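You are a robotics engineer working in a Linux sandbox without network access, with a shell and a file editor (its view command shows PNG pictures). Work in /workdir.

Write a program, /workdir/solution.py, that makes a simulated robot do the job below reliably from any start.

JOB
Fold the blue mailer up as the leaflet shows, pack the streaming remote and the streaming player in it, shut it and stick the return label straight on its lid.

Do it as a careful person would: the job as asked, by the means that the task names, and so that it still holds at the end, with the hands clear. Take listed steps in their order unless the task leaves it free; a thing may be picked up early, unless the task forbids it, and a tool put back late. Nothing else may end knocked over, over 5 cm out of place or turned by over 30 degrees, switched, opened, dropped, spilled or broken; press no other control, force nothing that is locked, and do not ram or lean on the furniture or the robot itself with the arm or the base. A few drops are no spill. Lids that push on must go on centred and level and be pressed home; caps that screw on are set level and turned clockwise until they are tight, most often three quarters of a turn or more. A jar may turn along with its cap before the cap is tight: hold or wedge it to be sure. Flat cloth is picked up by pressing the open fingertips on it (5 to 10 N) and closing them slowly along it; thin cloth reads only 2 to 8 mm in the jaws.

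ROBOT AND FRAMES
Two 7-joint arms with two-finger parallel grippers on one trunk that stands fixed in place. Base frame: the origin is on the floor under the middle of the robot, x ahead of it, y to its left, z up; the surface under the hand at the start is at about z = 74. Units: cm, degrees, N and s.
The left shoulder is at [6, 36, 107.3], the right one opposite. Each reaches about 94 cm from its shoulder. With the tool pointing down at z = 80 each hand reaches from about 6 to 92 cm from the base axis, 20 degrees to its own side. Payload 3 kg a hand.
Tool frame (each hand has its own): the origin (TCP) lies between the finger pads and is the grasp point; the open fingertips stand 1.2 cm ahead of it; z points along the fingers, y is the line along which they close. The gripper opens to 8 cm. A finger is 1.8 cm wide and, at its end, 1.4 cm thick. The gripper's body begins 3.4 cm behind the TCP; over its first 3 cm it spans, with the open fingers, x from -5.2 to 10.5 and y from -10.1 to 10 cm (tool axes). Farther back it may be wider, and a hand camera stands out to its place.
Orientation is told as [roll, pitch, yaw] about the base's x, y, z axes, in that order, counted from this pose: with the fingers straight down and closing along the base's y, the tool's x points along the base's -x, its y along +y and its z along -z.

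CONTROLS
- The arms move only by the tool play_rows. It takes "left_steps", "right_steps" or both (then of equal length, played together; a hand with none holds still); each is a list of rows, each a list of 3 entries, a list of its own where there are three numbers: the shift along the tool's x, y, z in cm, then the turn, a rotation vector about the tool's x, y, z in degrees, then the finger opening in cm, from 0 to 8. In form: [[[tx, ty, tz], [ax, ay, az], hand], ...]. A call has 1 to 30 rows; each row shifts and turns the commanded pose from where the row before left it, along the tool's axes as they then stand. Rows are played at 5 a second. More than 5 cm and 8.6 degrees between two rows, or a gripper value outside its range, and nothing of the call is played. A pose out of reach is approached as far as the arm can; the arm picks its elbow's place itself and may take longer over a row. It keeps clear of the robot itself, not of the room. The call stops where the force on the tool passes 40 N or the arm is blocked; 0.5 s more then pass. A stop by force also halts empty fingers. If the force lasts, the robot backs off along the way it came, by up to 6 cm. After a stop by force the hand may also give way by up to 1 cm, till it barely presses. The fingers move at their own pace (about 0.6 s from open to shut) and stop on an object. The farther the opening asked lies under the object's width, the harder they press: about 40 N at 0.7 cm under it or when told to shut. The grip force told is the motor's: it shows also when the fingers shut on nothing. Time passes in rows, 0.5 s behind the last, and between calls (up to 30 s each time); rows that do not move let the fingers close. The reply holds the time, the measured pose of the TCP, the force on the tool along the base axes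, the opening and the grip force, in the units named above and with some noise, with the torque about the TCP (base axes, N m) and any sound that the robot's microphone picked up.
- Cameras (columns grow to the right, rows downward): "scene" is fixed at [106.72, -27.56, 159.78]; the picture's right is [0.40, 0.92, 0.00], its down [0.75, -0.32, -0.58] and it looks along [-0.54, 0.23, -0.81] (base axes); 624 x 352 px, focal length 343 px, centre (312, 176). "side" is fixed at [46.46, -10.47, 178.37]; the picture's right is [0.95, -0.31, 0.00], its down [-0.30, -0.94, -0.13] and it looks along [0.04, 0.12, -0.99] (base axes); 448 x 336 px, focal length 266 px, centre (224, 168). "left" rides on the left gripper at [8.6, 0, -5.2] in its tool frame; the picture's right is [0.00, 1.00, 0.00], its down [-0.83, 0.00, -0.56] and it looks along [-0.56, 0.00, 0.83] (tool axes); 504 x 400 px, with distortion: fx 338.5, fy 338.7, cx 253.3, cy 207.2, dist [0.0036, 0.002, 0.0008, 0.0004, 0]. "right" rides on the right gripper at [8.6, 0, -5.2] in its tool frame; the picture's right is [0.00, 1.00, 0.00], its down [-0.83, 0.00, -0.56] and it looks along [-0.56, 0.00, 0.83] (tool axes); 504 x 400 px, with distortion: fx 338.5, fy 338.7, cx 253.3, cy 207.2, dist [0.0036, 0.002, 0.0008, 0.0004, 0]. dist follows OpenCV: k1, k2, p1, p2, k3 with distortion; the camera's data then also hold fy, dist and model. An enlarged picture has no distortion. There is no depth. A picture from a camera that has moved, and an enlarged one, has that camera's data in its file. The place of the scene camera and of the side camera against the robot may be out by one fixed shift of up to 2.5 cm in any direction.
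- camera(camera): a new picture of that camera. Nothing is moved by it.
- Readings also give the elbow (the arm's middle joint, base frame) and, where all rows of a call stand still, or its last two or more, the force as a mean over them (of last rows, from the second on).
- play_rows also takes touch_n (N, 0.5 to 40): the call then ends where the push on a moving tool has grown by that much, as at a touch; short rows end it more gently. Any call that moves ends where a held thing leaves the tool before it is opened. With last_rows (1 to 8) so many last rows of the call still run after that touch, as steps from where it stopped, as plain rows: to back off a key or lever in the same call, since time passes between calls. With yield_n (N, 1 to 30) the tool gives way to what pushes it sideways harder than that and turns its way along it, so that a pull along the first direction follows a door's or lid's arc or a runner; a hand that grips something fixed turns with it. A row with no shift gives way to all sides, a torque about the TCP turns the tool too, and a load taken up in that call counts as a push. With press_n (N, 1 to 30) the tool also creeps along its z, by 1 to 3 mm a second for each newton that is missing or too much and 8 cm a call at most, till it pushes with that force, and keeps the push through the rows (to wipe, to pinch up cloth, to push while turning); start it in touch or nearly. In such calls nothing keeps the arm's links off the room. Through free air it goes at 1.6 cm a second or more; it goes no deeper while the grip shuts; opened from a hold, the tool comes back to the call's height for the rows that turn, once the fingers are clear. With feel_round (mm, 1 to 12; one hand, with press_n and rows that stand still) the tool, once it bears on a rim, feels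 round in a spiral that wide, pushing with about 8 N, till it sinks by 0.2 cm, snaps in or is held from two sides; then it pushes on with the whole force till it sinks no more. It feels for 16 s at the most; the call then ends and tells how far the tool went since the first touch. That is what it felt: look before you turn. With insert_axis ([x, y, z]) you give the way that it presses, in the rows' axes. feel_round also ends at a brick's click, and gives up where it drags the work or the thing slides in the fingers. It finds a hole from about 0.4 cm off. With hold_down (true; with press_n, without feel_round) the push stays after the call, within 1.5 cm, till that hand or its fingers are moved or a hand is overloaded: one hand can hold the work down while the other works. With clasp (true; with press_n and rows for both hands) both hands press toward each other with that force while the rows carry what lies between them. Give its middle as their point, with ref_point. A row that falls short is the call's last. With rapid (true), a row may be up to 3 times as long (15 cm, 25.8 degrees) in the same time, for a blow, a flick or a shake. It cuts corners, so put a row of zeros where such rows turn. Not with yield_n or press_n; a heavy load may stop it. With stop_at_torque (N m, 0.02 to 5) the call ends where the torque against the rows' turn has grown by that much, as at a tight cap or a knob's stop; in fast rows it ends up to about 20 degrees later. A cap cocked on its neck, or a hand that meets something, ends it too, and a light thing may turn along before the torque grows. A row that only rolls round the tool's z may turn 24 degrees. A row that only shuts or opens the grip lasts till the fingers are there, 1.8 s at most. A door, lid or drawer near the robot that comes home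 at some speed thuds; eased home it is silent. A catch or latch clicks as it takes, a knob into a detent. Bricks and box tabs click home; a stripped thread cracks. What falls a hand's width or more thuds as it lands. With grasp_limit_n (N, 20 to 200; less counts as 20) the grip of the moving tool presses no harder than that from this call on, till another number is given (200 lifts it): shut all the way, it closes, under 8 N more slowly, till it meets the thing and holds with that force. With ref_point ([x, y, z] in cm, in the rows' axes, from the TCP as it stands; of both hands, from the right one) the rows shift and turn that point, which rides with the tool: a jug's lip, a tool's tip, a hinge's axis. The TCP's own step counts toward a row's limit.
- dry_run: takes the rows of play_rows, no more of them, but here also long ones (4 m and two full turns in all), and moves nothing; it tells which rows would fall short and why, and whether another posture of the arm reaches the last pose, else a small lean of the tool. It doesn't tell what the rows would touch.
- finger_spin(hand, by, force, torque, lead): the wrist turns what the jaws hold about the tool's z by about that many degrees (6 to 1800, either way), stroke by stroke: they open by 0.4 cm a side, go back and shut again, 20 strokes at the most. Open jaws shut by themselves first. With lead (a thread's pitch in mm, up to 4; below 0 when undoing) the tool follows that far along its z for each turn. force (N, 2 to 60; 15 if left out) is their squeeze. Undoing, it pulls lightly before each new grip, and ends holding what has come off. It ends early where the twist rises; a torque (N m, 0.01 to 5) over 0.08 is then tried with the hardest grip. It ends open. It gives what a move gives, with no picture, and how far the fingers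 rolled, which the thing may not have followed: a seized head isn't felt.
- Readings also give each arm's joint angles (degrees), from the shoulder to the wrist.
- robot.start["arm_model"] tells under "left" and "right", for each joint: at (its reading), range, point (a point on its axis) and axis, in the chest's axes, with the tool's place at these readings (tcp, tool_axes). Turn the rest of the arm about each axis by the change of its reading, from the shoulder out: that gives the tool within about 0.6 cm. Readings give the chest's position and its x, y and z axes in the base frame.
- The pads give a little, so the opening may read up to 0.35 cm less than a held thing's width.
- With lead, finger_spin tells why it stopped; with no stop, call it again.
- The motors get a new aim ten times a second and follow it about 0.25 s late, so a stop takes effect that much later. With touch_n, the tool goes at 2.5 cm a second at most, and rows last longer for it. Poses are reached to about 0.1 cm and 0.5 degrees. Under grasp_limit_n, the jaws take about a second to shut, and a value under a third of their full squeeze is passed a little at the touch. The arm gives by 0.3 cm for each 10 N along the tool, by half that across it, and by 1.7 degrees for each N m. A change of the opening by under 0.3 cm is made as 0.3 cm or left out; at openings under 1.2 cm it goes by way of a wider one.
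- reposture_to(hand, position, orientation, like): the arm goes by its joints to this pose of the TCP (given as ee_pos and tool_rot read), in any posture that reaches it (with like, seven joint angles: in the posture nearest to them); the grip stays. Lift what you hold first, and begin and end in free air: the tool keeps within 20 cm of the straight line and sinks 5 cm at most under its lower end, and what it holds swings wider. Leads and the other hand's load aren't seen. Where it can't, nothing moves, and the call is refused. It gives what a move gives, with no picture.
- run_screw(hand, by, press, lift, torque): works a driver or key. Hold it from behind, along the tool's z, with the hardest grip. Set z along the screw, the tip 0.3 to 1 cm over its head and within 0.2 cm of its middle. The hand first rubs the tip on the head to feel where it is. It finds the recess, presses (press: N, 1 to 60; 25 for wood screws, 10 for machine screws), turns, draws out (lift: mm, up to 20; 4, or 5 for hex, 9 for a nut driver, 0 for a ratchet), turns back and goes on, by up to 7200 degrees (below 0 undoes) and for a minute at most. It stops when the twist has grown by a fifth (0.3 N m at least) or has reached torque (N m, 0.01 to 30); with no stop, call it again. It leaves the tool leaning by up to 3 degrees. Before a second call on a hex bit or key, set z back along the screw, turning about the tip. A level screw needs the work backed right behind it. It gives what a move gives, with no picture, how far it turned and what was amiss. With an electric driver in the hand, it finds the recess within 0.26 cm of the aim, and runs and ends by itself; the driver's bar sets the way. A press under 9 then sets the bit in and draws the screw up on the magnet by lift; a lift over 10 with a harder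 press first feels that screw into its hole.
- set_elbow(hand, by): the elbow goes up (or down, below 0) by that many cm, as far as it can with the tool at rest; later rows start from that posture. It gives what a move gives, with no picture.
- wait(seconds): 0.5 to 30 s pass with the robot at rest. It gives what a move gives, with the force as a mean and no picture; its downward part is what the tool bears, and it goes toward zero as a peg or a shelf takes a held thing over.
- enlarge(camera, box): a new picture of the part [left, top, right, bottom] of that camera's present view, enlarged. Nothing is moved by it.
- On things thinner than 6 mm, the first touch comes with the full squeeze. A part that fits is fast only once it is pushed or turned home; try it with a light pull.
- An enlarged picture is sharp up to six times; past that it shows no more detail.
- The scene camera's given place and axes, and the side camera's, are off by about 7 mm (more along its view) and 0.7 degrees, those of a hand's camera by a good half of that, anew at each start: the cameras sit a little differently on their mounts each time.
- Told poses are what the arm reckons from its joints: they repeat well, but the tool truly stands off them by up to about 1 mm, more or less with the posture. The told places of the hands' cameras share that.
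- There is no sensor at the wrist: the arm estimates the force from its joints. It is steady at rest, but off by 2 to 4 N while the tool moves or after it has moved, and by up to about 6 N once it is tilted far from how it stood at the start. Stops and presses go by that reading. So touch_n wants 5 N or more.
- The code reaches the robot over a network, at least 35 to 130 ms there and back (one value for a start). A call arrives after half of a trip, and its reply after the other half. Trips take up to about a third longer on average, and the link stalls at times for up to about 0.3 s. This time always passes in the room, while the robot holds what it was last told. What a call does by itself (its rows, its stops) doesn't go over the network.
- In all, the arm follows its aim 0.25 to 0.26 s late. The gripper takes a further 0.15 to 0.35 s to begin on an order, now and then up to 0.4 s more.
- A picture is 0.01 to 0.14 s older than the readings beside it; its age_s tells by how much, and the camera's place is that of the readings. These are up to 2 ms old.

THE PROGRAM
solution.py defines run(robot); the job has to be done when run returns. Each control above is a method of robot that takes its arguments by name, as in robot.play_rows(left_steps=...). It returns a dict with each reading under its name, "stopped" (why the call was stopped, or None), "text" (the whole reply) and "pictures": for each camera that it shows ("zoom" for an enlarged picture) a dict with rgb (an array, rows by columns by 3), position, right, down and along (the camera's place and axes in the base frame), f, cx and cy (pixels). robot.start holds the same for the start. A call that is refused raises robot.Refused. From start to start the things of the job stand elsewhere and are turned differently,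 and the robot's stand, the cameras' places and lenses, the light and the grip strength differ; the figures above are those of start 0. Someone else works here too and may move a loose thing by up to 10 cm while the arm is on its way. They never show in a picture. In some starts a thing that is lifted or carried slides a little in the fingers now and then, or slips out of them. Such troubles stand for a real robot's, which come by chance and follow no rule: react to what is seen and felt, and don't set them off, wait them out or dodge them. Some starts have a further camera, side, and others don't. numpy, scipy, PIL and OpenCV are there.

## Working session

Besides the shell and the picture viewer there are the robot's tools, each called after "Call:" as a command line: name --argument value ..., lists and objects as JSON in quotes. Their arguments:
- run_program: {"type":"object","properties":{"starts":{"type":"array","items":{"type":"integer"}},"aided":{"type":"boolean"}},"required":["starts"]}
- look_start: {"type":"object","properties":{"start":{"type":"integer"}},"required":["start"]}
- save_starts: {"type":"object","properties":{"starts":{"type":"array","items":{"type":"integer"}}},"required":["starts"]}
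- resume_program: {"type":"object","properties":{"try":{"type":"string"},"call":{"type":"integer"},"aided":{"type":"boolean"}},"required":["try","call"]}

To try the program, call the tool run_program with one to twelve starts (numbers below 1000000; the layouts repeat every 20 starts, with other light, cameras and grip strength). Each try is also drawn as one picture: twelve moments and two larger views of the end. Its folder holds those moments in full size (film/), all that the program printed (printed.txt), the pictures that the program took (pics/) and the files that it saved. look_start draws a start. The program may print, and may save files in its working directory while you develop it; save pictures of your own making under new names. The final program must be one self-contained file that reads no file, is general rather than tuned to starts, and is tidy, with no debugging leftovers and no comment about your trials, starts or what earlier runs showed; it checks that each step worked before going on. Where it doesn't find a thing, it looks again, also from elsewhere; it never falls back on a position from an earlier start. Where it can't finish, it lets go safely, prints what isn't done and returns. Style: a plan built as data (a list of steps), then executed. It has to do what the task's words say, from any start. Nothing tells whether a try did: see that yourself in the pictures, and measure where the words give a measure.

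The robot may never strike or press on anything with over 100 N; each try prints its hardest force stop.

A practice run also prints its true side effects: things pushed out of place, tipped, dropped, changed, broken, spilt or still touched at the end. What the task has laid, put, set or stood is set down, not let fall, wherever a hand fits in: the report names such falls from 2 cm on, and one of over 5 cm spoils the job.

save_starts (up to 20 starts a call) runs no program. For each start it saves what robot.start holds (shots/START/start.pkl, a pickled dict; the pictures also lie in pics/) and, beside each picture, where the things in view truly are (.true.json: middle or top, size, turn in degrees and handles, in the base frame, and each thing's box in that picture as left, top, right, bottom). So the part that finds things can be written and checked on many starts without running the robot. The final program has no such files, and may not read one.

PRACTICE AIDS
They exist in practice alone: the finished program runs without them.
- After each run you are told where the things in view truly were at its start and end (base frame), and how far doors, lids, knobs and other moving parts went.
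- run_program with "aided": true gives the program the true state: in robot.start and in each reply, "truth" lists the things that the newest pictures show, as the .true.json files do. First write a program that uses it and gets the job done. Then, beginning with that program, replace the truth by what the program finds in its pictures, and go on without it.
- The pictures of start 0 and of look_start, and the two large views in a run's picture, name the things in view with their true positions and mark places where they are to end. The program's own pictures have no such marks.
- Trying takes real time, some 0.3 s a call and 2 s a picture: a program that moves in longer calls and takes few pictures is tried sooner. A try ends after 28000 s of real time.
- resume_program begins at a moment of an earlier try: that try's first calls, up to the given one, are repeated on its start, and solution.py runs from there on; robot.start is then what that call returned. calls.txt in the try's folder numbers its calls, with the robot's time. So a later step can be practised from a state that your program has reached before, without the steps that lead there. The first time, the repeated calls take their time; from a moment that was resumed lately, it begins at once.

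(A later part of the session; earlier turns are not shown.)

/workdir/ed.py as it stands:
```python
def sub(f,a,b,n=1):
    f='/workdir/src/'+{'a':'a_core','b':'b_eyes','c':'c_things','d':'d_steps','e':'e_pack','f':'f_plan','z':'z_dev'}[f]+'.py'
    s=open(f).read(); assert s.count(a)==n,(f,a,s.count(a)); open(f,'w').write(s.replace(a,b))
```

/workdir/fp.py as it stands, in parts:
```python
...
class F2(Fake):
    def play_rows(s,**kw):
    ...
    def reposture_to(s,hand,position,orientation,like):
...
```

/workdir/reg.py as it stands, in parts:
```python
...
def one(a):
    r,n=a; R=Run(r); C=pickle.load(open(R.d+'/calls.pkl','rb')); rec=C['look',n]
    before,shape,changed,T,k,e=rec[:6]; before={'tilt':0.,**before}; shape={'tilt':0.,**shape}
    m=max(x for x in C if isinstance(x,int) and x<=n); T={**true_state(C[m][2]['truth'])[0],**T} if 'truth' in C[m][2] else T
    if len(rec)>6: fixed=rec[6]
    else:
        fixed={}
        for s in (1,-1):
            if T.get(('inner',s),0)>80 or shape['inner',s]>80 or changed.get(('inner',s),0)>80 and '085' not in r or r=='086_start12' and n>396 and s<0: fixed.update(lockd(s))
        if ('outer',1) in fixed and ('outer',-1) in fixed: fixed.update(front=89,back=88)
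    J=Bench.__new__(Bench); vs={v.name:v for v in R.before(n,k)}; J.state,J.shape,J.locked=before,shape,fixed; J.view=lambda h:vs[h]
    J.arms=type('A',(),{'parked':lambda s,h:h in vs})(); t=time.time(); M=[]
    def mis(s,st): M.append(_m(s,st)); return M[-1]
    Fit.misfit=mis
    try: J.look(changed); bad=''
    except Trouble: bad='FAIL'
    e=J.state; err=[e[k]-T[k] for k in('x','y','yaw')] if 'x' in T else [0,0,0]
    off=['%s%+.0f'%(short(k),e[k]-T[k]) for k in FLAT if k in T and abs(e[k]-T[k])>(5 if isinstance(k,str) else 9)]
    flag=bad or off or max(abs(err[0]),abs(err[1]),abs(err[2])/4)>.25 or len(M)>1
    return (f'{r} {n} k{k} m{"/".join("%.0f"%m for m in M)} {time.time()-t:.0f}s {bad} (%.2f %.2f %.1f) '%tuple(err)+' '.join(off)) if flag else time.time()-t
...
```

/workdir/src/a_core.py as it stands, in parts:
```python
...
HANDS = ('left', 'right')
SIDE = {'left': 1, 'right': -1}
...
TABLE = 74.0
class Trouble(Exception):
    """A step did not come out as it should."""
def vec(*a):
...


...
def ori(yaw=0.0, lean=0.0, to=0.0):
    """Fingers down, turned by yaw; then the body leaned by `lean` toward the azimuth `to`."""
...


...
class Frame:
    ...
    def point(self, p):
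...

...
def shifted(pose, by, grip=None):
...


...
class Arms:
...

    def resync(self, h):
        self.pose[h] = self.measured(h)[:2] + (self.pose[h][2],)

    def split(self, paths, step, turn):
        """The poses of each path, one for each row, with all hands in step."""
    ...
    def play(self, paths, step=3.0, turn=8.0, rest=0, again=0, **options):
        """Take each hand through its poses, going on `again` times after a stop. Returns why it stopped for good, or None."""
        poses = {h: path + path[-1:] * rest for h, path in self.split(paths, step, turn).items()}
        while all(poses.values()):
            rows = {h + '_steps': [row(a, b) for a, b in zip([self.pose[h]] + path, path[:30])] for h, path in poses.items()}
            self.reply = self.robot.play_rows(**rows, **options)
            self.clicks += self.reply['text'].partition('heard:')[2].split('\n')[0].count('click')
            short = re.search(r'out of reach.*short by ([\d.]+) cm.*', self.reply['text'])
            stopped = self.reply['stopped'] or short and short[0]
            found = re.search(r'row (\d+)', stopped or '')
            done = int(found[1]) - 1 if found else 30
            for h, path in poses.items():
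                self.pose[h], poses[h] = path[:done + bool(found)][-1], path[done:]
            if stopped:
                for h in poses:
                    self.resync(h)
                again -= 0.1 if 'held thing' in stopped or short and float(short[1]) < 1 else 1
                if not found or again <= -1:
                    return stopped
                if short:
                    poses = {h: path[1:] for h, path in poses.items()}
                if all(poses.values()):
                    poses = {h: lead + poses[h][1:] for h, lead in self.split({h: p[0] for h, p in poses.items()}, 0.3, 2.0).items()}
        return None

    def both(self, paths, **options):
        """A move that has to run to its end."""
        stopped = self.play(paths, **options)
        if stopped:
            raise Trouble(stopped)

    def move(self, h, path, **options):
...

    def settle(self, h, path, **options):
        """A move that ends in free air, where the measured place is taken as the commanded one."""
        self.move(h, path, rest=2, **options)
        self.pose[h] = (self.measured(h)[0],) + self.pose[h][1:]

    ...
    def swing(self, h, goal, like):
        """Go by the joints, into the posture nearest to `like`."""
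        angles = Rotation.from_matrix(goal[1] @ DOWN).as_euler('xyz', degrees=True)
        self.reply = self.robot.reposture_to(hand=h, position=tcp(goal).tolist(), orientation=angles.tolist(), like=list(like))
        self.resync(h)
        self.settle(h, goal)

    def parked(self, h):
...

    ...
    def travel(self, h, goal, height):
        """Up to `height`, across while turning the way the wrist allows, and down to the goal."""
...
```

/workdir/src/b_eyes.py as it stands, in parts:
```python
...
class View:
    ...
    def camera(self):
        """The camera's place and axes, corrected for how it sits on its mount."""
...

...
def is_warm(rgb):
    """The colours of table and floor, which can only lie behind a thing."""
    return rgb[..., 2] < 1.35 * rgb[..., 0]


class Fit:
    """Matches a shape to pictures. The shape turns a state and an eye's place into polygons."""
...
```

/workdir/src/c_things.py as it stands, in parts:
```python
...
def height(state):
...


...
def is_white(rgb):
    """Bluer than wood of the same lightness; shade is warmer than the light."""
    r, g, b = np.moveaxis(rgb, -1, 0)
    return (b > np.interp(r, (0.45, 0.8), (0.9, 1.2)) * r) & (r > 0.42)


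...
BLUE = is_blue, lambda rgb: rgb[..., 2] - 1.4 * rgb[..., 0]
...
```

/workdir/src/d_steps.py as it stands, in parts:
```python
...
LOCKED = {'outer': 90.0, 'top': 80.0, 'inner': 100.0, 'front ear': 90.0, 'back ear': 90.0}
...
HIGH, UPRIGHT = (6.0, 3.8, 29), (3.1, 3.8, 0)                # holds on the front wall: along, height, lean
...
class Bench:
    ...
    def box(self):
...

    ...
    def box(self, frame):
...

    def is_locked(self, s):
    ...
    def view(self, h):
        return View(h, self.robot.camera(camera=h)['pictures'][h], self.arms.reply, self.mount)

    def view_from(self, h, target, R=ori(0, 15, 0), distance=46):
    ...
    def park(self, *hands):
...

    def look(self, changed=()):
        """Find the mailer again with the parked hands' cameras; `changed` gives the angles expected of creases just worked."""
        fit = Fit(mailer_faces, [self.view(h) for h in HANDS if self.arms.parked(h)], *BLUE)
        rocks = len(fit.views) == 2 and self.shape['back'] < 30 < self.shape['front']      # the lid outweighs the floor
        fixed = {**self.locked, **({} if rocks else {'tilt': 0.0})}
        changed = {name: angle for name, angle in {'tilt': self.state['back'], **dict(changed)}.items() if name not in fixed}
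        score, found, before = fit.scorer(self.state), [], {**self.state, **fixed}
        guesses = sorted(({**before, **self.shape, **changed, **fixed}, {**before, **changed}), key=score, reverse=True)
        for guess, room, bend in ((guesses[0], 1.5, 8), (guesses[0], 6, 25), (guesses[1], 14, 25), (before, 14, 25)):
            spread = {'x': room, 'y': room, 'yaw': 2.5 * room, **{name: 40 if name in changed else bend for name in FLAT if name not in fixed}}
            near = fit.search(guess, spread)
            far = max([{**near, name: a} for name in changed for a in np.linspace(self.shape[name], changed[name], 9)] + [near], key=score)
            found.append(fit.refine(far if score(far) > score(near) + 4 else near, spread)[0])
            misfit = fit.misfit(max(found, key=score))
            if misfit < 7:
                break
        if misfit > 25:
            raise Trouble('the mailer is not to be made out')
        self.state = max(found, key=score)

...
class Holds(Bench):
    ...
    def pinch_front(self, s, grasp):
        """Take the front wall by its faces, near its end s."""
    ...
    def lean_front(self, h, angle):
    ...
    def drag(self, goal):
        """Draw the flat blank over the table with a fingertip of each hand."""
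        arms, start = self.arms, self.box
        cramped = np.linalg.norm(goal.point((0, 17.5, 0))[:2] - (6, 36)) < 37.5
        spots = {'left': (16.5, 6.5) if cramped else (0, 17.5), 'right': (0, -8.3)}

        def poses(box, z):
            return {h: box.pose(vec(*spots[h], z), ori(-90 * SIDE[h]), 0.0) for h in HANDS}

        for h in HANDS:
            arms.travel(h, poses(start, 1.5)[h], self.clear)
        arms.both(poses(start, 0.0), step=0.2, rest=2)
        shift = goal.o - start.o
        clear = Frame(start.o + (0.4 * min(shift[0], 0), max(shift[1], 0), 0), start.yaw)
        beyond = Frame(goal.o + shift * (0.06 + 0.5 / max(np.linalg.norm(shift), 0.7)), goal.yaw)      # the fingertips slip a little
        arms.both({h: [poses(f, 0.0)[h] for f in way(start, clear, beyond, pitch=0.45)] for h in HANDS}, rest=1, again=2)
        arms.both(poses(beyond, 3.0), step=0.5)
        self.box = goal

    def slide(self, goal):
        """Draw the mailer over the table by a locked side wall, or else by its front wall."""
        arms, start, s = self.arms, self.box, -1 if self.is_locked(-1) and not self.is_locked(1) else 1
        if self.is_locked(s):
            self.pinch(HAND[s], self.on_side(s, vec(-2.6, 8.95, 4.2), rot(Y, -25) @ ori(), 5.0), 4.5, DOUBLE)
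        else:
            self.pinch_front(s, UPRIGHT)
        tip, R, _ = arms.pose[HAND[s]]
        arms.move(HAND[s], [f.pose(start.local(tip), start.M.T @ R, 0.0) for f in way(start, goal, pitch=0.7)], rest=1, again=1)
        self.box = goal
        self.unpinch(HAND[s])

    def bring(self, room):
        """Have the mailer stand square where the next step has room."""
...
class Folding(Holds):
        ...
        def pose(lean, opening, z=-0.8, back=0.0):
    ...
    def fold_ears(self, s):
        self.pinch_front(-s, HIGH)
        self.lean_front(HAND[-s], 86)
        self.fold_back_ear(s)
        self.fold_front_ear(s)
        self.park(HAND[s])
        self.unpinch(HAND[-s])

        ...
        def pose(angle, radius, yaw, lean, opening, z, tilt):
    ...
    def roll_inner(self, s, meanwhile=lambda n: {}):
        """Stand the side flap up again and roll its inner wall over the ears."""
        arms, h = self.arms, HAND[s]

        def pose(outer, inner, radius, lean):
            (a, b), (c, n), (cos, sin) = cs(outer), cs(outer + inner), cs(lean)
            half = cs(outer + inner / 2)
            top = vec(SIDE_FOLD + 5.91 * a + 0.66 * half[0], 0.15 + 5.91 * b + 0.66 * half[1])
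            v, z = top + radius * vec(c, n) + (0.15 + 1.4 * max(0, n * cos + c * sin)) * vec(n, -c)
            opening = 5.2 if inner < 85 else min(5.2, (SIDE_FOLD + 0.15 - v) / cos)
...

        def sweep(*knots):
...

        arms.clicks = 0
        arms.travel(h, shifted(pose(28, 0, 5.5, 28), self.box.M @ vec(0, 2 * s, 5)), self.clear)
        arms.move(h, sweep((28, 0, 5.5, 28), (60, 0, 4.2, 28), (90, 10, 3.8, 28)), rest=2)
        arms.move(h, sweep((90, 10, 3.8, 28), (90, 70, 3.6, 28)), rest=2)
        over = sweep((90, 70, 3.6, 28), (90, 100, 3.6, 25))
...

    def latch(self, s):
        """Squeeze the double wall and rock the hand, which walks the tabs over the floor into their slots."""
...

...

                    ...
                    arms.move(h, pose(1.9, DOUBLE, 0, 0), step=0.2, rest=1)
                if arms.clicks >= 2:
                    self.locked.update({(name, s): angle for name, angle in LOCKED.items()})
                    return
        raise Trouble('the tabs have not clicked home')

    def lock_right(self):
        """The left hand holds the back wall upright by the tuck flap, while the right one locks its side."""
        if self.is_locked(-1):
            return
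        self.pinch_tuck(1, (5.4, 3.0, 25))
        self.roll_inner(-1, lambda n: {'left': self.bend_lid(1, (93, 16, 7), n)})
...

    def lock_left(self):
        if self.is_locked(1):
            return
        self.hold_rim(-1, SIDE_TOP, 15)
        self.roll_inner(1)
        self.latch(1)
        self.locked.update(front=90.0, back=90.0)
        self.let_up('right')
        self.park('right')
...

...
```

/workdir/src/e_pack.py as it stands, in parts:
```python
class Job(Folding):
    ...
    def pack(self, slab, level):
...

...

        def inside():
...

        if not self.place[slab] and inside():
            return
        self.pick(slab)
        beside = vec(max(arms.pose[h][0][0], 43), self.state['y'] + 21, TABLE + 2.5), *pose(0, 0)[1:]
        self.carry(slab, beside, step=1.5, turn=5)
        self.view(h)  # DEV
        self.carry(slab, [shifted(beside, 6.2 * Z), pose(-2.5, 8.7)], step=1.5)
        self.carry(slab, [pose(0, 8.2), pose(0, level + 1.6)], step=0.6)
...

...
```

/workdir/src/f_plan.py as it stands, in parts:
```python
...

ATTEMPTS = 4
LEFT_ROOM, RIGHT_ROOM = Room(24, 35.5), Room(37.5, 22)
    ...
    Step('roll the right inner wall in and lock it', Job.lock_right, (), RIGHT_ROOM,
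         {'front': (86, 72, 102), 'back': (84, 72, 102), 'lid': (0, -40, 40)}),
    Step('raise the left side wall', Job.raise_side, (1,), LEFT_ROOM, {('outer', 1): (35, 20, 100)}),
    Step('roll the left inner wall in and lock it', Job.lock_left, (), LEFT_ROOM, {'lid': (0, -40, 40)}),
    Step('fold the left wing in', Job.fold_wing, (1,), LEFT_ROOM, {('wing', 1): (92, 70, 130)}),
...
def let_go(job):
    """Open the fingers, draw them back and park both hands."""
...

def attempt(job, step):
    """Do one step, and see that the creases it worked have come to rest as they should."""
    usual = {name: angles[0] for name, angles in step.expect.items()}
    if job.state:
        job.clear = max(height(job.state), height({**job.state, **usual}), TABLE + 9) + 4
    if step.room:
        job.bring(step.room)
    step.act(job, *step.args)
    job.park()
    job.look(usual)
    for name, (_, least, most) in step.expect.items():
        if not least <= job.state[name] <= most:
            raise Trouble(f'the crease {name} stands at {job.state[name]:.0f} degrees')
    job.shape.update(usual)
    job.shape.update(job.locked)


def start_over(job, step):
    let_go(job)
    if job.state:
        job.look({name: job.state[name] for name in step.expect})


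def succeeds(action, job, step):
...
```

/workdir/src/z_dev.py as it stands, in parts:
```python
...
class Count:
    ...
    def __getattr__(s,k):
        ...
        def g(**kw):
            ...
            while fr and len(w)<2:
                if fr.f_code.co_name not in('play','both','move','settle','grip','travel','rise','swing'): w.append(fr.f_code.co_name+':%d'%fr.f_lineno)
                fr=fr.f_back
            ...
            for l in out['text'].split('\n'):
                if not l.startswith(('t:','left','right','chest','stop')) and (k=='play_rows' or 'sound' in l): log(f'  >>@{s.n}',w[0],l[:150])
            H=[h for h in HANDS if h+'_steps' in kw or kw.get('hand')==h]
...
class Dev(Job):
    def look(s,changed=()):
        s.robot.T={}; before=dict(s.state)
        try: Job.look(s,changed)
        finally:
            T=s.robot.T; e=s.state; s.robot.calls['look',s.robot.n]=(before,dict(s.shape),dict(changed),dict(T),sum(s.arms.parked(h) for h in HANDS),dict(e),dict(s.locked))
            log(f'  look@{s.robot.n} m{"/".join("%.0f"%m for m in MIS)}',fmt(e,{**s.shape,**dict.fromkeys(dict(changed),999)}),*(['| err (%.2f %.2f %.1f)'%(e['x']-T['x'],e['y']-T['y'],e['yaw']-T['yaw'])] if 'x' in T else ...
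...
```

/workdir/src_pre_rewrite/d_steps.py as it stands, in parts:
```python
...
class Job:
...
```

```bash
cd /workdir && cat > p.py <<'E'
from ed import sub
# --- arms: listen to every reply; card-working moves go on after a stop
sub('a','''    def resync(self, h):''','''    def call(self, control, **arguments):
        """Use a control, and count the clicks that were heard meanwhile."""
        reply = getattr(self.robot, control)(**arguments)
        self.clicks += reply['text'].partition('heard:')[2].split('\\n')[0].count('click')
        return reply

    def resync(self, h):''')
sub('a','''            self.reply = self.robot.play_rows(**rows, **options)
            self.clicks += self.reply['text'].partition('heard:')[2].split('\\n')[0].count('click')
''','''            self.reply = self.call('play_rows', **rows, **options)
''')
sub('a','''self.robot.reposture_to(hand=h,''','''self.call('reposture_to', hand=h,''')
sub('d','''self.robot.camera(camera=h)''','''self.arms.call('camera', camera=h)''')
sub('a','''    def both(self, paths, **options):
        """A move that has to run to its end."""
        stopped = self.play(paths, **options)''','''    def both(self, paths, again=2, **options):
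        """A move that has to run to its end."""
        stopped = self.play(paths, again=again, **options)''')
sub('a','''        self.move(h, path, rest=2, **options)
        self.pose[h] = (self''','''        self.move(h, path, rest=2, again=0, **options)
        self.pose[h] = (self''')
import re
s=open('src/d_steps.py').read(); s=s.replace(', again=2)',')').replace(', again=1)',')'); open('src/d_steps.py','w').write(s)
sub('z',"not in('play','both'","not in('call','play','both'")
sub('z',"and (k=='play_rows' or 'sound' in l)","and (k=='play_rows' or 'heard' in l)")
# --- colours
sub('b','''    """The colours of table and floor, which can only lie behind a thing."""
    return rgb[..., 2] < 1.35 * rgb[..., 0]''','''    """The colours of table and floor, which can only lie behind a thing. Shade is warmer than the light."""
    return rgb[..., 2] < np.interp(rgb[..., 0], (0.45, 0.8), (0.9, 1.2)) * rgb[..., 0]''')
sub('c','''    """Bluer than wood of the same lightness; shade is warmer than the light."""
    r, g, b = np.moveaxis(rgb, -1, 0)
    return (b > np.interp(r, (0.45, 0.8), (0.9, 1.2)) * r) & (r > 0.42)
''','''    return ~is_warm(rgb) & (rgb[..., 0] > 0.42)
''')
# --- locking
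sub('d','''        arms.clicks = 0
        arms.travel(h, shifted(pose(28''','''        arms.travel(h, shifted(pose(28''')
sub('d','''        self.pinch_front(-s, HIGH)
        if not self.is_locked(-s):
            self.lean_front(holder, 80)''','''        arms.clicks = 0
        self.pinch_front(-s, HIGH)
        if not self.is_locked(-s):
            self.lean_front(holder, 80)''')
sub('d','''                if arms.clicks >= 2:
                    self.locked.update({(name, s): angle for name, angle in LOCKED.items()})
                    return
        raise Trouble('the tabs have not clicked home')
''','''                if self.clicked_home(s):
                    return
        raise Trouble('the tabs have not clicked home')

    def clicked_home(self, s):
        """Whether both tabs of the side being worked were heard; if so, its creases count as fast from now on."""
        if self.arms.clicks >= 2:
            self.locked.update({(name, s): angle for name, angle in LOCKED.items()})
            if self.is_locked(-s):
                self.locked.update(front=90.0, back=90.0)
        return self.is_locked(s)
''')
sub('d','''        if self.is_locked(-1):
            return
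        self.pinch_tuck''','''        if self.clicked_home(-1):
            return
        self.pinch_tuck''')
sub('d','''        if self.is_locked(1):
            return
        self.hold_rim''','''        if self.clicked_home(1):
            return
        self.hold_rim''')
sub('d','''        self.latch(1)
        self.locked.update(front=90.0, back=90.0)
''','''        self.latch(1)
''')
sub('f','''ATTEMPTS = 4''','''def double_wall(s):
    return {(name, s): (angle, angle - 15, angle + 15) for name, angle in LOCKED.items()}


ATTEMPTS = 4''')
sub('f','''{'front': (86, 72, 102), 'back': (84, 72, 102), 'lid': (0, -40, 40)}''','''{**double_wall(-1), 'front': (86, 72, 102), 'back': (84, 72, 102), 'lid': (0, -40, 40)}''')
sub('f','''LEFT_ROOM, {'lid': (0, -40, 40)})''','''LEFT_ROOM, {**double_wall(1), 'lid': (0, -40, 40)})''')
# --- a second look from elsewhere
sub('d','''    def look(self, changed=()):
        """Find the mailer again with the parked hands' cameras; `changed` gives the angles expected of creases just worked."""
        fit = Fit(mailer_faces, [self.view(h) for h in HANDS if self.arms.parked(h)], *BLUE)
        rocks = len(fit.views) == 2 and''','''    def front_views(self):
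        views = []
        for h, s in SIDE.items():
            views.append(self.view_from(h, self.box.point((4, 0, 0)), ori(-20 * s, 6, 0), 46))
            self.park(h)
        return views

    def look(self, changed=(), more_views=()):
        """Find the mailer again with the parked hands' cameras; `changed` gives the angles expected of creases just worked."""
        fit = Fit(mailer_faces, [*more_views, *(self.view(h) for h in HANDS if self.arms.parked(h))], *BLUE)
        rocks = len(fit.views) > 1 and''')
sub('z','''    def look(s,changed=()):
        s.robot.T={}; before=dict(s.state)
        try: Job.look(s,changed)''','''    def look(s,changed=(),more=()):
        s.robot.T={}; before=dict(s.state)
        try: Job.look(s,changed,more)''')
sub('z',"sum(s.arms.parked(h) for h in HANDS),","sum(s.arms.parked(h) for h in HANDS)+len(more),")
sub('f','''def attempt(job, step):
    """Do one step, and see that the creases it worked have come to rest as they should."""
    usual = {name: angles[0] for name, angles in step.expect.items()}
    if job.state:
        job.clear = max(height(job.state), height({**job.state, **usual}), TABLE + 9) + 4
    if step.room:
        job.bring(step.room)
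    step.act(job, *step.args)
    job.park()
    job.look(usual)
    for name, (_, least, most) in step.expect.items():
        if not least <= job.state[name] <= most:
            raise Trouble(f'the crease {name} stands at {job.state[name]:.0f} degrees')
    job.shape.update(usual)
    job.shape.update(job.locked)


def start_over(job, step):
    let_go(job)
    if job.state:
        job.look({name: job.state[name] for name in step.expect})
''','''def usual(step):
    return {name: angles[0] for name, angles in step.expect.items()}


def check(job, step, more_views=()):
    """See that the creases which the step worked have come to rest as they should."""
    job.look(usual(step), more_views)
    for name, (_, least, most) in step.expect.items():
        if not least <= job.state[name] <= most:
            raise Trouble(f'the crease {name} stands at {job.state[name]:.0f} degrees')


def attempt(job, step):
    if job.state:
        job.clear = max(height(job.state), height({**job.state, **usual(step)}), TABLE + 9) + 4
    if step.room:
        job.bring(step.room)
    step.act(job, *step.args)
    job.park()
    if not succeeds(check, job, step):
        check(job, step, job.front_views())
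    job.shape.update({**usual(step), **job.locked})


def start_over(job, step):
    let_go(job)
    if job.state:
        job.look(usual(step), job.front_views())
''')
# --- packing passes clear of the wing
sub('e','''        beside = vec(max(arms.pose[h][0][0], 43), self.state['y'] + 21, TABLE + 2.5), *pose(0, 0)[1:]''','''        beside = vec(np.clip(arms.pose[h][0][0], 43, self.state['x'] - 3.5), self.state['y'] + 21, TABLE + 2.5), *pose(0, 0)[1:]''')
sub('e','''pose(-2.5, 8.7)], step=1.5)''','''pose(-3.5, 8.7)], step=1.5)''')
sub('e','''        if not self.place[slab] and inside():''','''        if not self.place[slab] and inside():''')
E
python3 p.py; sed -i 's/J.view=lambda h:vs\[h\]/J.view=lambda h:vs[h]/' reg.py; python3 reg.py 087_start12 088_start0 088_start17:207,234,274,297,327,339,360
```

```text
087_start12 209 k2 m0 1s  (0.05 -0.01 0.5) LFE-13
087_start12 222 k2 m0 2s  (0.07 -0.06 0.1) LFE-9
087_start12 335 k2 m0 1s  (0.16 -0.06 0.4) LT-19
087_start12 380 k2 m0 1s  (0.17 -0.02 -0.1) RT-14
087_start12 398 k2 m0 1s  (0.18 0.06 -0.1) LT-10 RT-14
087_start12 422 k2 m0 1s  (0.15 0.03 -0.3) LT-10 RT-14
087_start12 443 k2 m1 1s  (0.17 0.00 -0.2) LT-10 RT-14
087_start12 464 k2 m0 1s  (0.02 -0.01 0.2) LT-10 RT-14 RI+14
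087_start12 482 k2 m0 1s  (0.12 0.09 0.1) LT-10 RT-14 RI+14
087_start12 503 k2 m2 1s  (0.07 -0.06 0.1) LT-10 RT-14 RI+14
087_start12 505 k2 m0 1s  (0.08 -0.04 0.2) LT-10 RT-14 RI+14
087_start12 525 k2 m3 1s  (-0.03 -0.03 0.1) LT-10 RT-14 RI+14
087_start12 533 k2 m0 1s  (-0.01 -0.11 -0.7) LT-10 RT-14 RI+14
087_start12 535 k2 m0 1s  (0.01 -0.13 -0.0) LT-10 RT-14 RI+14
087_start12 543 k2 m0 1s  (0.02 -0.05 0.1) LT-10 RT-14 RI+14
087_start12 545 k2 m3 1s  (0.09 -0.09 -0.3) LT-10 RT-14 RI+14
087_start12 547 k2 m2 1s  (0.09 -0.07 -0.3) LT-10 RT-14 RI+14
088_start0 190 k2 m7/7/7/7 6s  (0.05 -0.06 0.1) LFE+11 RFE+11
088_start0 235 k2 m0 1s  (0.05 -0.07 0.3) LFE-13
088_start0 361 k2 m0 1s  (0.10 -0.02 -0.1) LT-14
088_start0 406 k2 m0 1s  (0.03 -0.26 -0.1) 
63 fine, mean time 1.0
```

```bash
cd /workdir && ./mk && python3 fp.py 3 2>&1 | tail -5
```

```text
    return self._map_async(func, iterable, mapstar, chunksize).get()
           ~~~~~~~~~~~~~~~~~~~~~~~~~~~~~~~~~~~~~~~~~~~~~~~~~~~~~~~^^
    raise self._value
TypeError: J2.look() takes from 1 to 2 positional arguments but 3 were given
```

Call:
run_program --starts '[3,6]' --aided true

```text
start 3: the program ran to its end; ended at 1448 s after 633 calls; force stops 0; side effects: none; picture: runs/089_start3/film.png
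truly, at the start (base frame, cm): blue mailer middle [55.6, 0.8, 74.1], turned -84.0 degrees; streaming remote middle [54.1, 37.5, 74.8], turned 101.0 degrees; blue mailer inside top [56.0, 0.9, 74.3], turned -84.0 degrees; streaming player middle [68.0, 29.6, 74.8], turned 149.0 degrees; return label middle [56.8, -30.2, 81.5], turned -67.0 degrees; blue mailer left inner wall middle [53.5, 19.5, 74.1], turned to 0.0 degrees (shut 90.0, open 0.0); blue mailer left wall top middle [53.9, 16.3, 74.1], turned to 0.0 degrees (shut 90.0, open 0.0); label feeder middle [60.5, -28.6, 77.7], turned -67.0 degrees; blue mailer left front ear middle [46.2, 11.2, 74.1], turned to -0.0 degrees (shut 90.0, open 0.0); blue mailer left outer wall middle [54.3, 13.1, 74.1], turned to -0.0 degrees (shut 90.0, open 0.0); blue mailer right inner wall middle [57.7, -17.9, 74.1], turned to 0.0 degrees (shut 90.0, open 0.0); blue mailer right wall top middle [57.3, -14.7, 74.1], turned to 0.0 degrees (shut 90.0, open 0.0); blue mailer right outer wall middle [57.0, -11.4, 74.1], turned to -0.0 degrees (shut 90.0, open 0.0); blue mailer right front ear middle [48.7, -11.4, 74.1], turned to -0.0 degrees (shut 90.0, open 0.0); blue mailer left back ear middle [62.5, 13.0, 74.1], turned to 0.0 degrees (shut 90.0, open 0.0); blue mailer right back ear middle [65.0, -9.6, 74.1], turned to 0.0 degrees (shut 90.0, open 0.0)
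truly, at the end (base frame, cm): blue mailer middle [53.3, 11.4, 74.1], turned -90.0 degrees; streaming remote middle [53.2, 11.9, 75.1], turned -180.0 degrees; blue mailer inside top [53.7, 11.4, 74.3], turned -90.0 degrees; streaming player middle [53.7, 12.0, 76.7], turned -180.0 degrees; return label middle [53.4, 9.3, 80.0], turned -90.0 degrees; blue mailer left wall top middle [53.3, 20.4, 80.0], turned to 90.8 degrees (shut 90.0, open 0.0); label feeder middle [60.5, -28.6, 77.7], turned -67.0 degrees; blue mailer left outer wall middle [53.3, 20.8, 77.1], turned to 89.5 degrees (shut 90.0, open 0.0); blue mailer left lid wing middle [53.4, 19.5, 77.7], turned to 92.9 degrees (shut 90.0, open 0.0); blue mailer left front ear middle [50.2, 20.4, 77.0], turned to 89.5 degrees (shut 90.0, open 0.0); blue mailer left inner wall middle [53.3, 20.1, 77.1], turned to 88.5 degrees (shut 90.0, open 0.0); blue mailer left back ear middle [56.2, 20.4, 76.9], turned to 89.5 degrees (shut 90.0, open 0.0); blue mailer lid middle [53.4, 11.4, 79.8], turned to 91.5 degrees (shut 90.0, open 0.0); blue mailer front wall middle [47.9, 11.4, 77.1], turned to 89.4 degrees (shut 90.0, open 0.0); blue mailer tuck flap middle [48.2, 11.4, 77.0], turned to 88.1 degrees (shut 90.0, open 0.0); blue mailer back wall middle [58.7, 11.4, 77.1], turned to 91.0 degrees (shut 90.0, open 0.0)
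truly, parts that move: blue mailer left inner wall turns from 90 (shut) to 0 (open) degrees: 0 at the start, 0 to 104.8 on the way, 88.5 at the end; blue mailer left wall top turns from 90 (shut) to 0 (open) degrees: 0 at the start, -0.2 to 99.4 on the way, 90.8 at the end; blue mailer left front ear turns from 90 (shut) to 0 (open) degrees: -0 at the start, -36.5 to 144.8 on the way, 89.5 at the end; blue mailer left outer wall turns from 90 (shut) to 0 (open) degrees: -0 at the start, -0.1 to 90.4 on the way, 89.5 at the end; blue mailer right inner wall turns from 90 (shut) to 0 (open) degrees: 0 at the start, 0 to 111.8 on the way, 94.9 at the end; blue mailer right wall top turns from 90 (shut) to 0 (open) degrees: 0 at the start, 0 to 94.2 on the way, 84.4 at the end; blue mailer right outer wall turns from 90 (shut) to 0 (open) degrees: -0 at the start, -0 to 93.3 on the way, 89.6 at the end; blue mailer right front ear turns from 90 (shut) to 0 (open) degrees: -0 at the start, -36.5 to 144.6 on the way, 89.5 at the end
pack the remote: the remote is not in the fingers
tuck the lid in: the crease lid stands at 33 degrees
tuck the lid in: the crease lid stands at 33 degrees
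The mailer is folded, packed, shut and labelled.

start 6: the program ran to its end; ended at 1307 s after 539 calls; force stops 0; side effects: none; picture: runs/089_start6/film.png
truly, at the start (base frame, cm): blue mailer middle [59.4, -23.2, 74.1], turned -102.0 degrees; streaming remote middle [57.5, 18.6, 74.8], turned 78.0 degrees; blue mailer inside top [59.8, -23.3, 74.3], turned -102.0 degrees; streaming player middle [75.7, 21.1, 74.8], turned -93.0 degrees; return label middle [65.6, -50.1, 81.5], turned -75.0 degrees; blue mailer right wall top middle [56.1, -38.4, 74.1], turned to 0.0 degrees (shut 90.0, open 0.0); blue mailer right inner wall middle [55.4, -41.5, 74.1], turned to 0.0 degrees (shut 90.0, open 0.0); blue mailer right outer wall middle [56.8, -35.2, 74.1], turned to -0.0 degrees (shut 90.0, open 0.0); blue mailer right back ear middle [65.0, -36.0, 74.1], turned to 0.0 degrees (shut 90.0, open 0.0); blue mailer right front ear middle [49.0, -32.5, 74.1], turned to -0.0 degrees (shut 90.0, open 0.0); label feeder middle [69.5, -49.1, 77.7], turned -75.0 degrees; blue mailer right lid wing middle [73.4, -36.8, 74.1], turned to 0.0 degrees (shut 90.0, open 0.0); blue mailer back wall middle [67.6, -25.0, 74.1], turned to -0.0 degrees (shut 90.0, open 0.0); blue mailer front wall middle [51.3, -21.4, 74.1], turned to 0.0 degrees (shut 90.0, open 0.0); blue mailer left front ear middle [53.8, -10.3, 74.1], turned to -0.0 degrees (shut 90.0, open 0.0); blue mailer left inner wall middle [63.5, -4.8, 74.1], turned to 0.0 degrees (shut 90.0, open 0.0)
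truly, at the end (base frame, cm): blue mailer middle [55.5, -0.2, 74.1], turned -89.0 degrees; streaming remote middle [55.5, 0.0, 75.1], turned 1.0 degrees; streaming player middle [55.6, 0.0, 76.7], turned -179.0 degrees; return label middle [55.6, -2.1, 80.0], turned -89.0 degrees; label feeder middle [69.5, -49.1, 77.7], turned -75.0 degrees; blue mailer right wall top middle [55.6, -9.2, 80.1], turned to 85.0 degrees (shut 90.0, open 0.0); blue mailer left wall top middle [55.4, 8.8, 80.0], turned to 93.7 degrees (shut 90.0, open 0.0); blue mailer right front ear middle [52.6, -9.3, 77.0], turned to 89.5 degrees (shut 90.0, open 0.0); blue mailer right outer wall middle [55.7, -9.6, 77.1], turned to 89.5 degrees (shut 90.0, open 0.0); blue mailer left outer wall middle [55.4, 9.2, 77.1], turned to 89.5 degrees (shut 90.0, open 0.0); blue mailer left front ear middle [52.3, 8.8, 77.0], turned to 89.5 degrees (shut 90.0, open 0.0); blue mailer right lid wing middle [55.7, -8.3, 77.7], turned to 91.6 degrees (shut 90.0, open 0.0); blue mailer right inner wall middle [55.6, -8.8, 77.2], turned to 94.3 degrees (shut 90.0, open 0.0)
truly, parts that move: blue mailer right wall top turns from 90 (shut) to 0 (open) degrees: 0 at the start, 0 to 98.3 on the way, 85 at the end; blue mailer right inner wall turns from 90 (shut) to 0 (open) degrees: 0 at the start, 0 to 115.1 on the way, 94.3 at the end; blue mailer right outer wall turns from 90 (shut) to 0 (open) degrees: -0 at the start, -0 to 93.2 on the way, 89.5 at the end; blue mailer right back ear turns from 90 (shut) to 0 (open) degrees: 0 at the start, -1.2 to 167.6 on the way, 89.5 at the end; blue mailer right front ear turns from 90 (shut) to 0 (open) degrees: -0 at the start, -41.5 to 143.8 on the way, 89.5 at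 the end; blue mailer right lid wing turns from 90 (shut) to 0 (open) degrees: 0 at the start, -4.9 to 172 on the way, 91.6 at the end; blue mailer back wall turns from 90 (shut) to 0 (open) degrees: -0 at the start, -0.4 to 137.3 on the way, 91 at the end; blue mailer front wall turns from 90 (shut) to 0 (open) degrees: 0 at the start, 0 to 154.1 on the way, 89.3 at the end
The mailer is folded, packed, shut and labelled.
```

View /workdir/runs/089_start3/film.png

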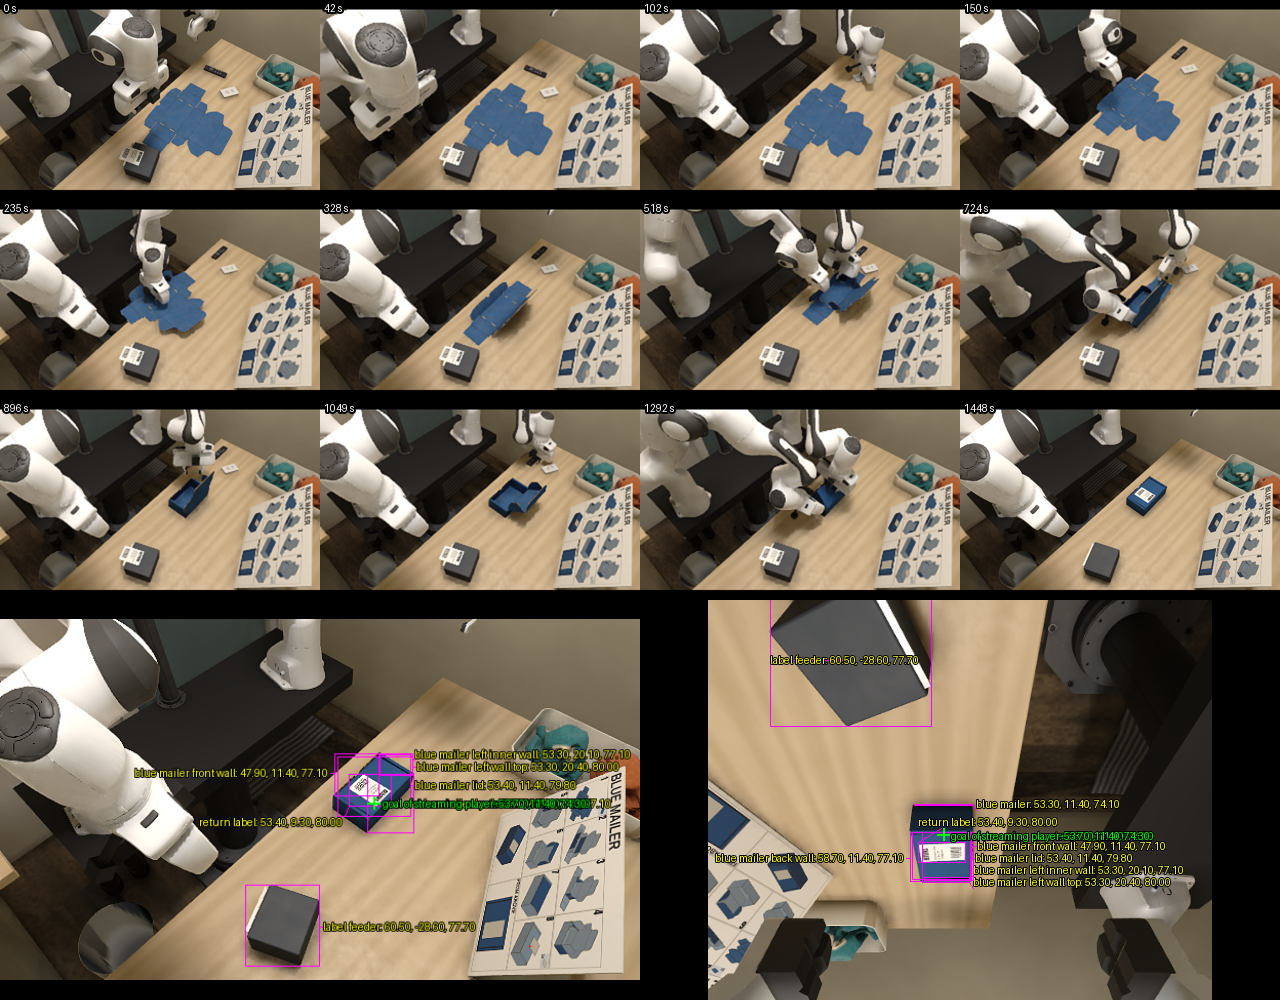

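```bash
cd /workdir && ./lg 0 150 | grep -v "^  look@.* m[0-6] " | cut -c1-150
```

```text
/workdir/runs/089_start3
== 0 find the mailer, the table edge and the label @0 t0 real0
  find@22 the label ([56.87, -30.21, 81.5], 22.2) true [56.8, -30.2, 81.5] 23.0 tilt 0
  look@28 m0/0 (55.74 0.77 6.1)  | err (0.14 -0.03 0.1) 
  edge 40.56 end 66.0 [-0.2  0.2 -1.1 -0.   0.1  0. ] [-0.   0.   0.   0.2  0.  -0.1]
== 1 set the remote aside @28 t47 real36
  find@30 the remote ([54.2, 37.49, 74.0], 10.4) true [54.1, 37.5, 74.8] 11.0 tilt 0
  find@32 the remote ([54.47, 37.55, 74.0], 10.4) true [54.1, 37.5, 74.8] 11.0 tilt 0
  find@44 the remote ([47.59, 52.82, 74.0], -90.0) true [47.5, 52.6, 74.8] -90.0 tilt 0
== 2 draw the player aside @48 t83 real64
  find@50 the player ([68.03, 29.61, 74.0], 59.1) true [68.0, 29.6, 74.8] 59.0 tilt 0
  find@52 the player ([67.94, 29.5, 74.0], 59.0) true [68.0, 29.6, 74.8] 59.0 tilt 0
  find@60 the player ([59.29, 44.37, 74.0], 59.0) true [59.2, 44.2, 74.8] 59.0 tilt 0
== 3 raise the front wall @64 t118 real92
== 4 bend the back wall @93 t182 real157
== 5 raise the back wall @123 t244 real232
== 6 crease the front wall @144 t299 real290
  STOP@164 crease_front:935 stopped in row 16 (right hand): the force on the tool changed by as much as was asked; the commanded pose now 
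  STOP@165 crease_front:935 stopped in row 8 (right hand): the force on the tool changed by as much as was asked; the commanded pose now l
== 7 fold the left ears in @176 t378 real376
== 8 fold the right ears in @203 t451 real531
== 9 raise the right side wall @243 t549 real717
== 10 roll the right inner wall in and lock it @266 t601 real834
  >>@283 latch:1042 heard: click, click
== 11 raise the left side wall @296 t677 real967
== 12 roll the left inner wall in and lock it @329 t755 real1105
  >>@344 latch:1042 heard: click, click
== 13 fold the left wing in @356 t820 real1186
== 14 fold the right wing in @374 t866 real1236
== 15 fold the tuck flap in @404 t937 real1308
== 16 pack the remote @428 t990 real1394
  find@430 the remote ([47.58, 52.87, 74.0], -89.8) true [47.5, 52.6, 74.8] -90.0 tilt 0
  STOP@436 carry:1195 stopped in row 8 (left hand): the held thing left the tool; the commanded pose is now the measured one
PRINT pack the remote: the remote is not in the fingers
== 16 pack the remote @451 t1031 real1430
  find@453 the remote None true [48.3, 46.0, 74.8] 89.0 tilt 0
  find@456 the remote ([48.48, 45.91, 74.0], -91.4) true [48.3, 46.0, 74.8] 89.0 tilt 0
  find@458 the remote ([48.47, 45.91, 74.0], -91.0) true [48.3, 46.0, 74.8] 89.0 tilt 0
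  find@473 the remote ([55.5, 12.0, 74.3], -90.0) true [55.1, 12.0, 75.1] -90.0 tilt 0
== 17 pack the player @478 t1084 real1487
  find@480 the player ([59.34, 44.42, 74.0], 61.2) true [59.3, 44.7, 74.8] 62.0 tilt 0
  find@495 the player ([56.34, 12.14, 75.9], -90.1) true [55.8, 12.1, 76.7] -90.0 tilt 0
== 18 bring the lid over @500 t1126 real1536
== 19 tuck the lid in @518 t1170 real1605
PRINT tuck the lid in: the crease lid stands at 33 degrees
PRINT tuck the lid in: the crease lid stands at 33 degrees
== 19 tuck the lid in @558 t1260 real1732
== 20 press the lid home @578 t1315 real1819
== 21 lay the label on the lid @586 t1332 real1836
  find@588 the label ([56.84, -30.19, 81.5], 22.3) true [56.8, -30.2, 81.5] 23.0 tilt 0
  find@610 the label ([53.57, 9.28, 80.16], 0.0) true [53.3, 9.3, 80.2] 0.0 tilt 3
== 22 press the label on @614 t1394 real1917
  find@616 the label ([53.44, 9.28, 80.16], 0.2) true [53.3, 9.3, 80.2] 0.0 tilt 3
PRINT The mailer is folded, packed, shut and labelled.
END @633 real1967
/workdir/runs/089_start6
== 0 find the mailer, the table edge and the label @0 t0 real0
  find@23 the label ([65.64, -50.29, 81.5], 14.4) true [65.6, -50.1, 81.5] 15.0 tilt 0
  look@29 m0/0 (59.51 -23.42 -12.4)  | err (0.08 -0.24 0.0) 
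  edge 45.51 end 51.0 [-0.2 -0.1 -0.5 -0.1 -0.   0.1] [ 0.1  0.5 -0.2  0.1 -0.3  0.1]
== 1 set the remote aside @29 t51 real38
  find@31 the remote ([57.49, 18.64, 74.0], -11.4) true [57.5, 18.6, 74.8] -12.0 tilt 0
  find@33 the remote ([57.36, 18.61, 74.0], -11.6) true [57.5, 18.6, 74.8] -12.0 tilt 0
  find@45 the remote ([52.57, 43.36, 74.0], -90.2) true [52.6, 43.2, 74.8] -90.0 tilt 0
== 2 draw the player aside @49 t87 real67
  find@51 the player ([75.64, 21.08, 74.0], -3.7) true [75.7, 21.1, 74.8] -3.0 tilt 0
  find@53 the player ([75.65, 20.95, 74.0], -3.5) true [75.7, 21.1, 74.8] -3.0 tilt 0
  find@61 the player ([63.99, 44.13, 74.0], -3.6) true [64.0, 44.1, 74.8] -3.0 tilt 0
== 3 raise the front wall @65 t126 real99
== 4 bend the back wall @108 t225 real206
== 5 raise the back wall @134 t283 real280
== 6 crease the front wall @155 t340 real341
  STOP@175 crease_front:935 stopped in row 15 (right hand): the force on the tool changed by as much as was asked; the commanded pose now 
  STOP@176 crease_front:935 stopped in row 8 (right hand): the force on the tool changed by as much as was asked; the commanded pose now l
== 7 fold the left ears in @187 t417 real422
== 8 fold the right ears in @214 t492 real594
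== 9 raise the right side wall @241 t566 real752
== 10 roll the right inner wall in and lock it @264 t621 real873
  >>@281 latch:1042 heard: click, click
== 11 raise the left side wall @294 t700 real1008
== 12 roll the left inner wall in and lock it @315 t755 real1119
  >>@331 latch:1042 heard: click, click
== 13 fold the left wing in @342 t824 real1201
== 14 fold the right wing in @360 t872 real1254
== 15 fold the tuck flap in @378 t920 real1312
== 16 pack the remote @402 t976 real1397
  find@404 the remote ([52.54, 43.35, 74.0], -90.2) true [52.6, 43.2, 74.8] -90.0 tilt 0
  find@419 the remote ([56.75, 0.75, 74.3], -90.0) true [56.4, 0.0, 75.1] -89.0 tilt 0
== 17 pack the player @424 t1023 real1448
  find@426 the player ([63.91, 44.07, 74.0], -3.6) true [64.0, 44.1, 74.8] -3.0 tilt 0
  find@441 the player ([56.33, -0.01, 75.9], -88.7) true [56.3, 0.0, 76.7] -89.0 tilt 0
== 18 bring the lid over @446 t1071 real1500
== 19 tuck the lid in @464 t1114 real1569
== 20 press the lid home @484 t1169 real1660
== 21 lay the label on the lid @492 t1188 real1679
  find@494 the label ([65.65, -50.39, 81.5], 14.2) true [65.6, -50.1, 81.5] 15.0 tilt 0
  find@516 the label ([55.56, -2.18, 80.16], 1.1) true [55.5, -2.1, 80.1] 1.0 tilt 1
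== 22 press the label on @520 t1252 real1777
  find@522 the label ([55.7, -2.17, 80.16], 1.0) true [55.5, -2.1, 80.1] 1.0 tilt 1
PRINT The mailer is folded, packed, shut and labelled.
END @539 real1826
```

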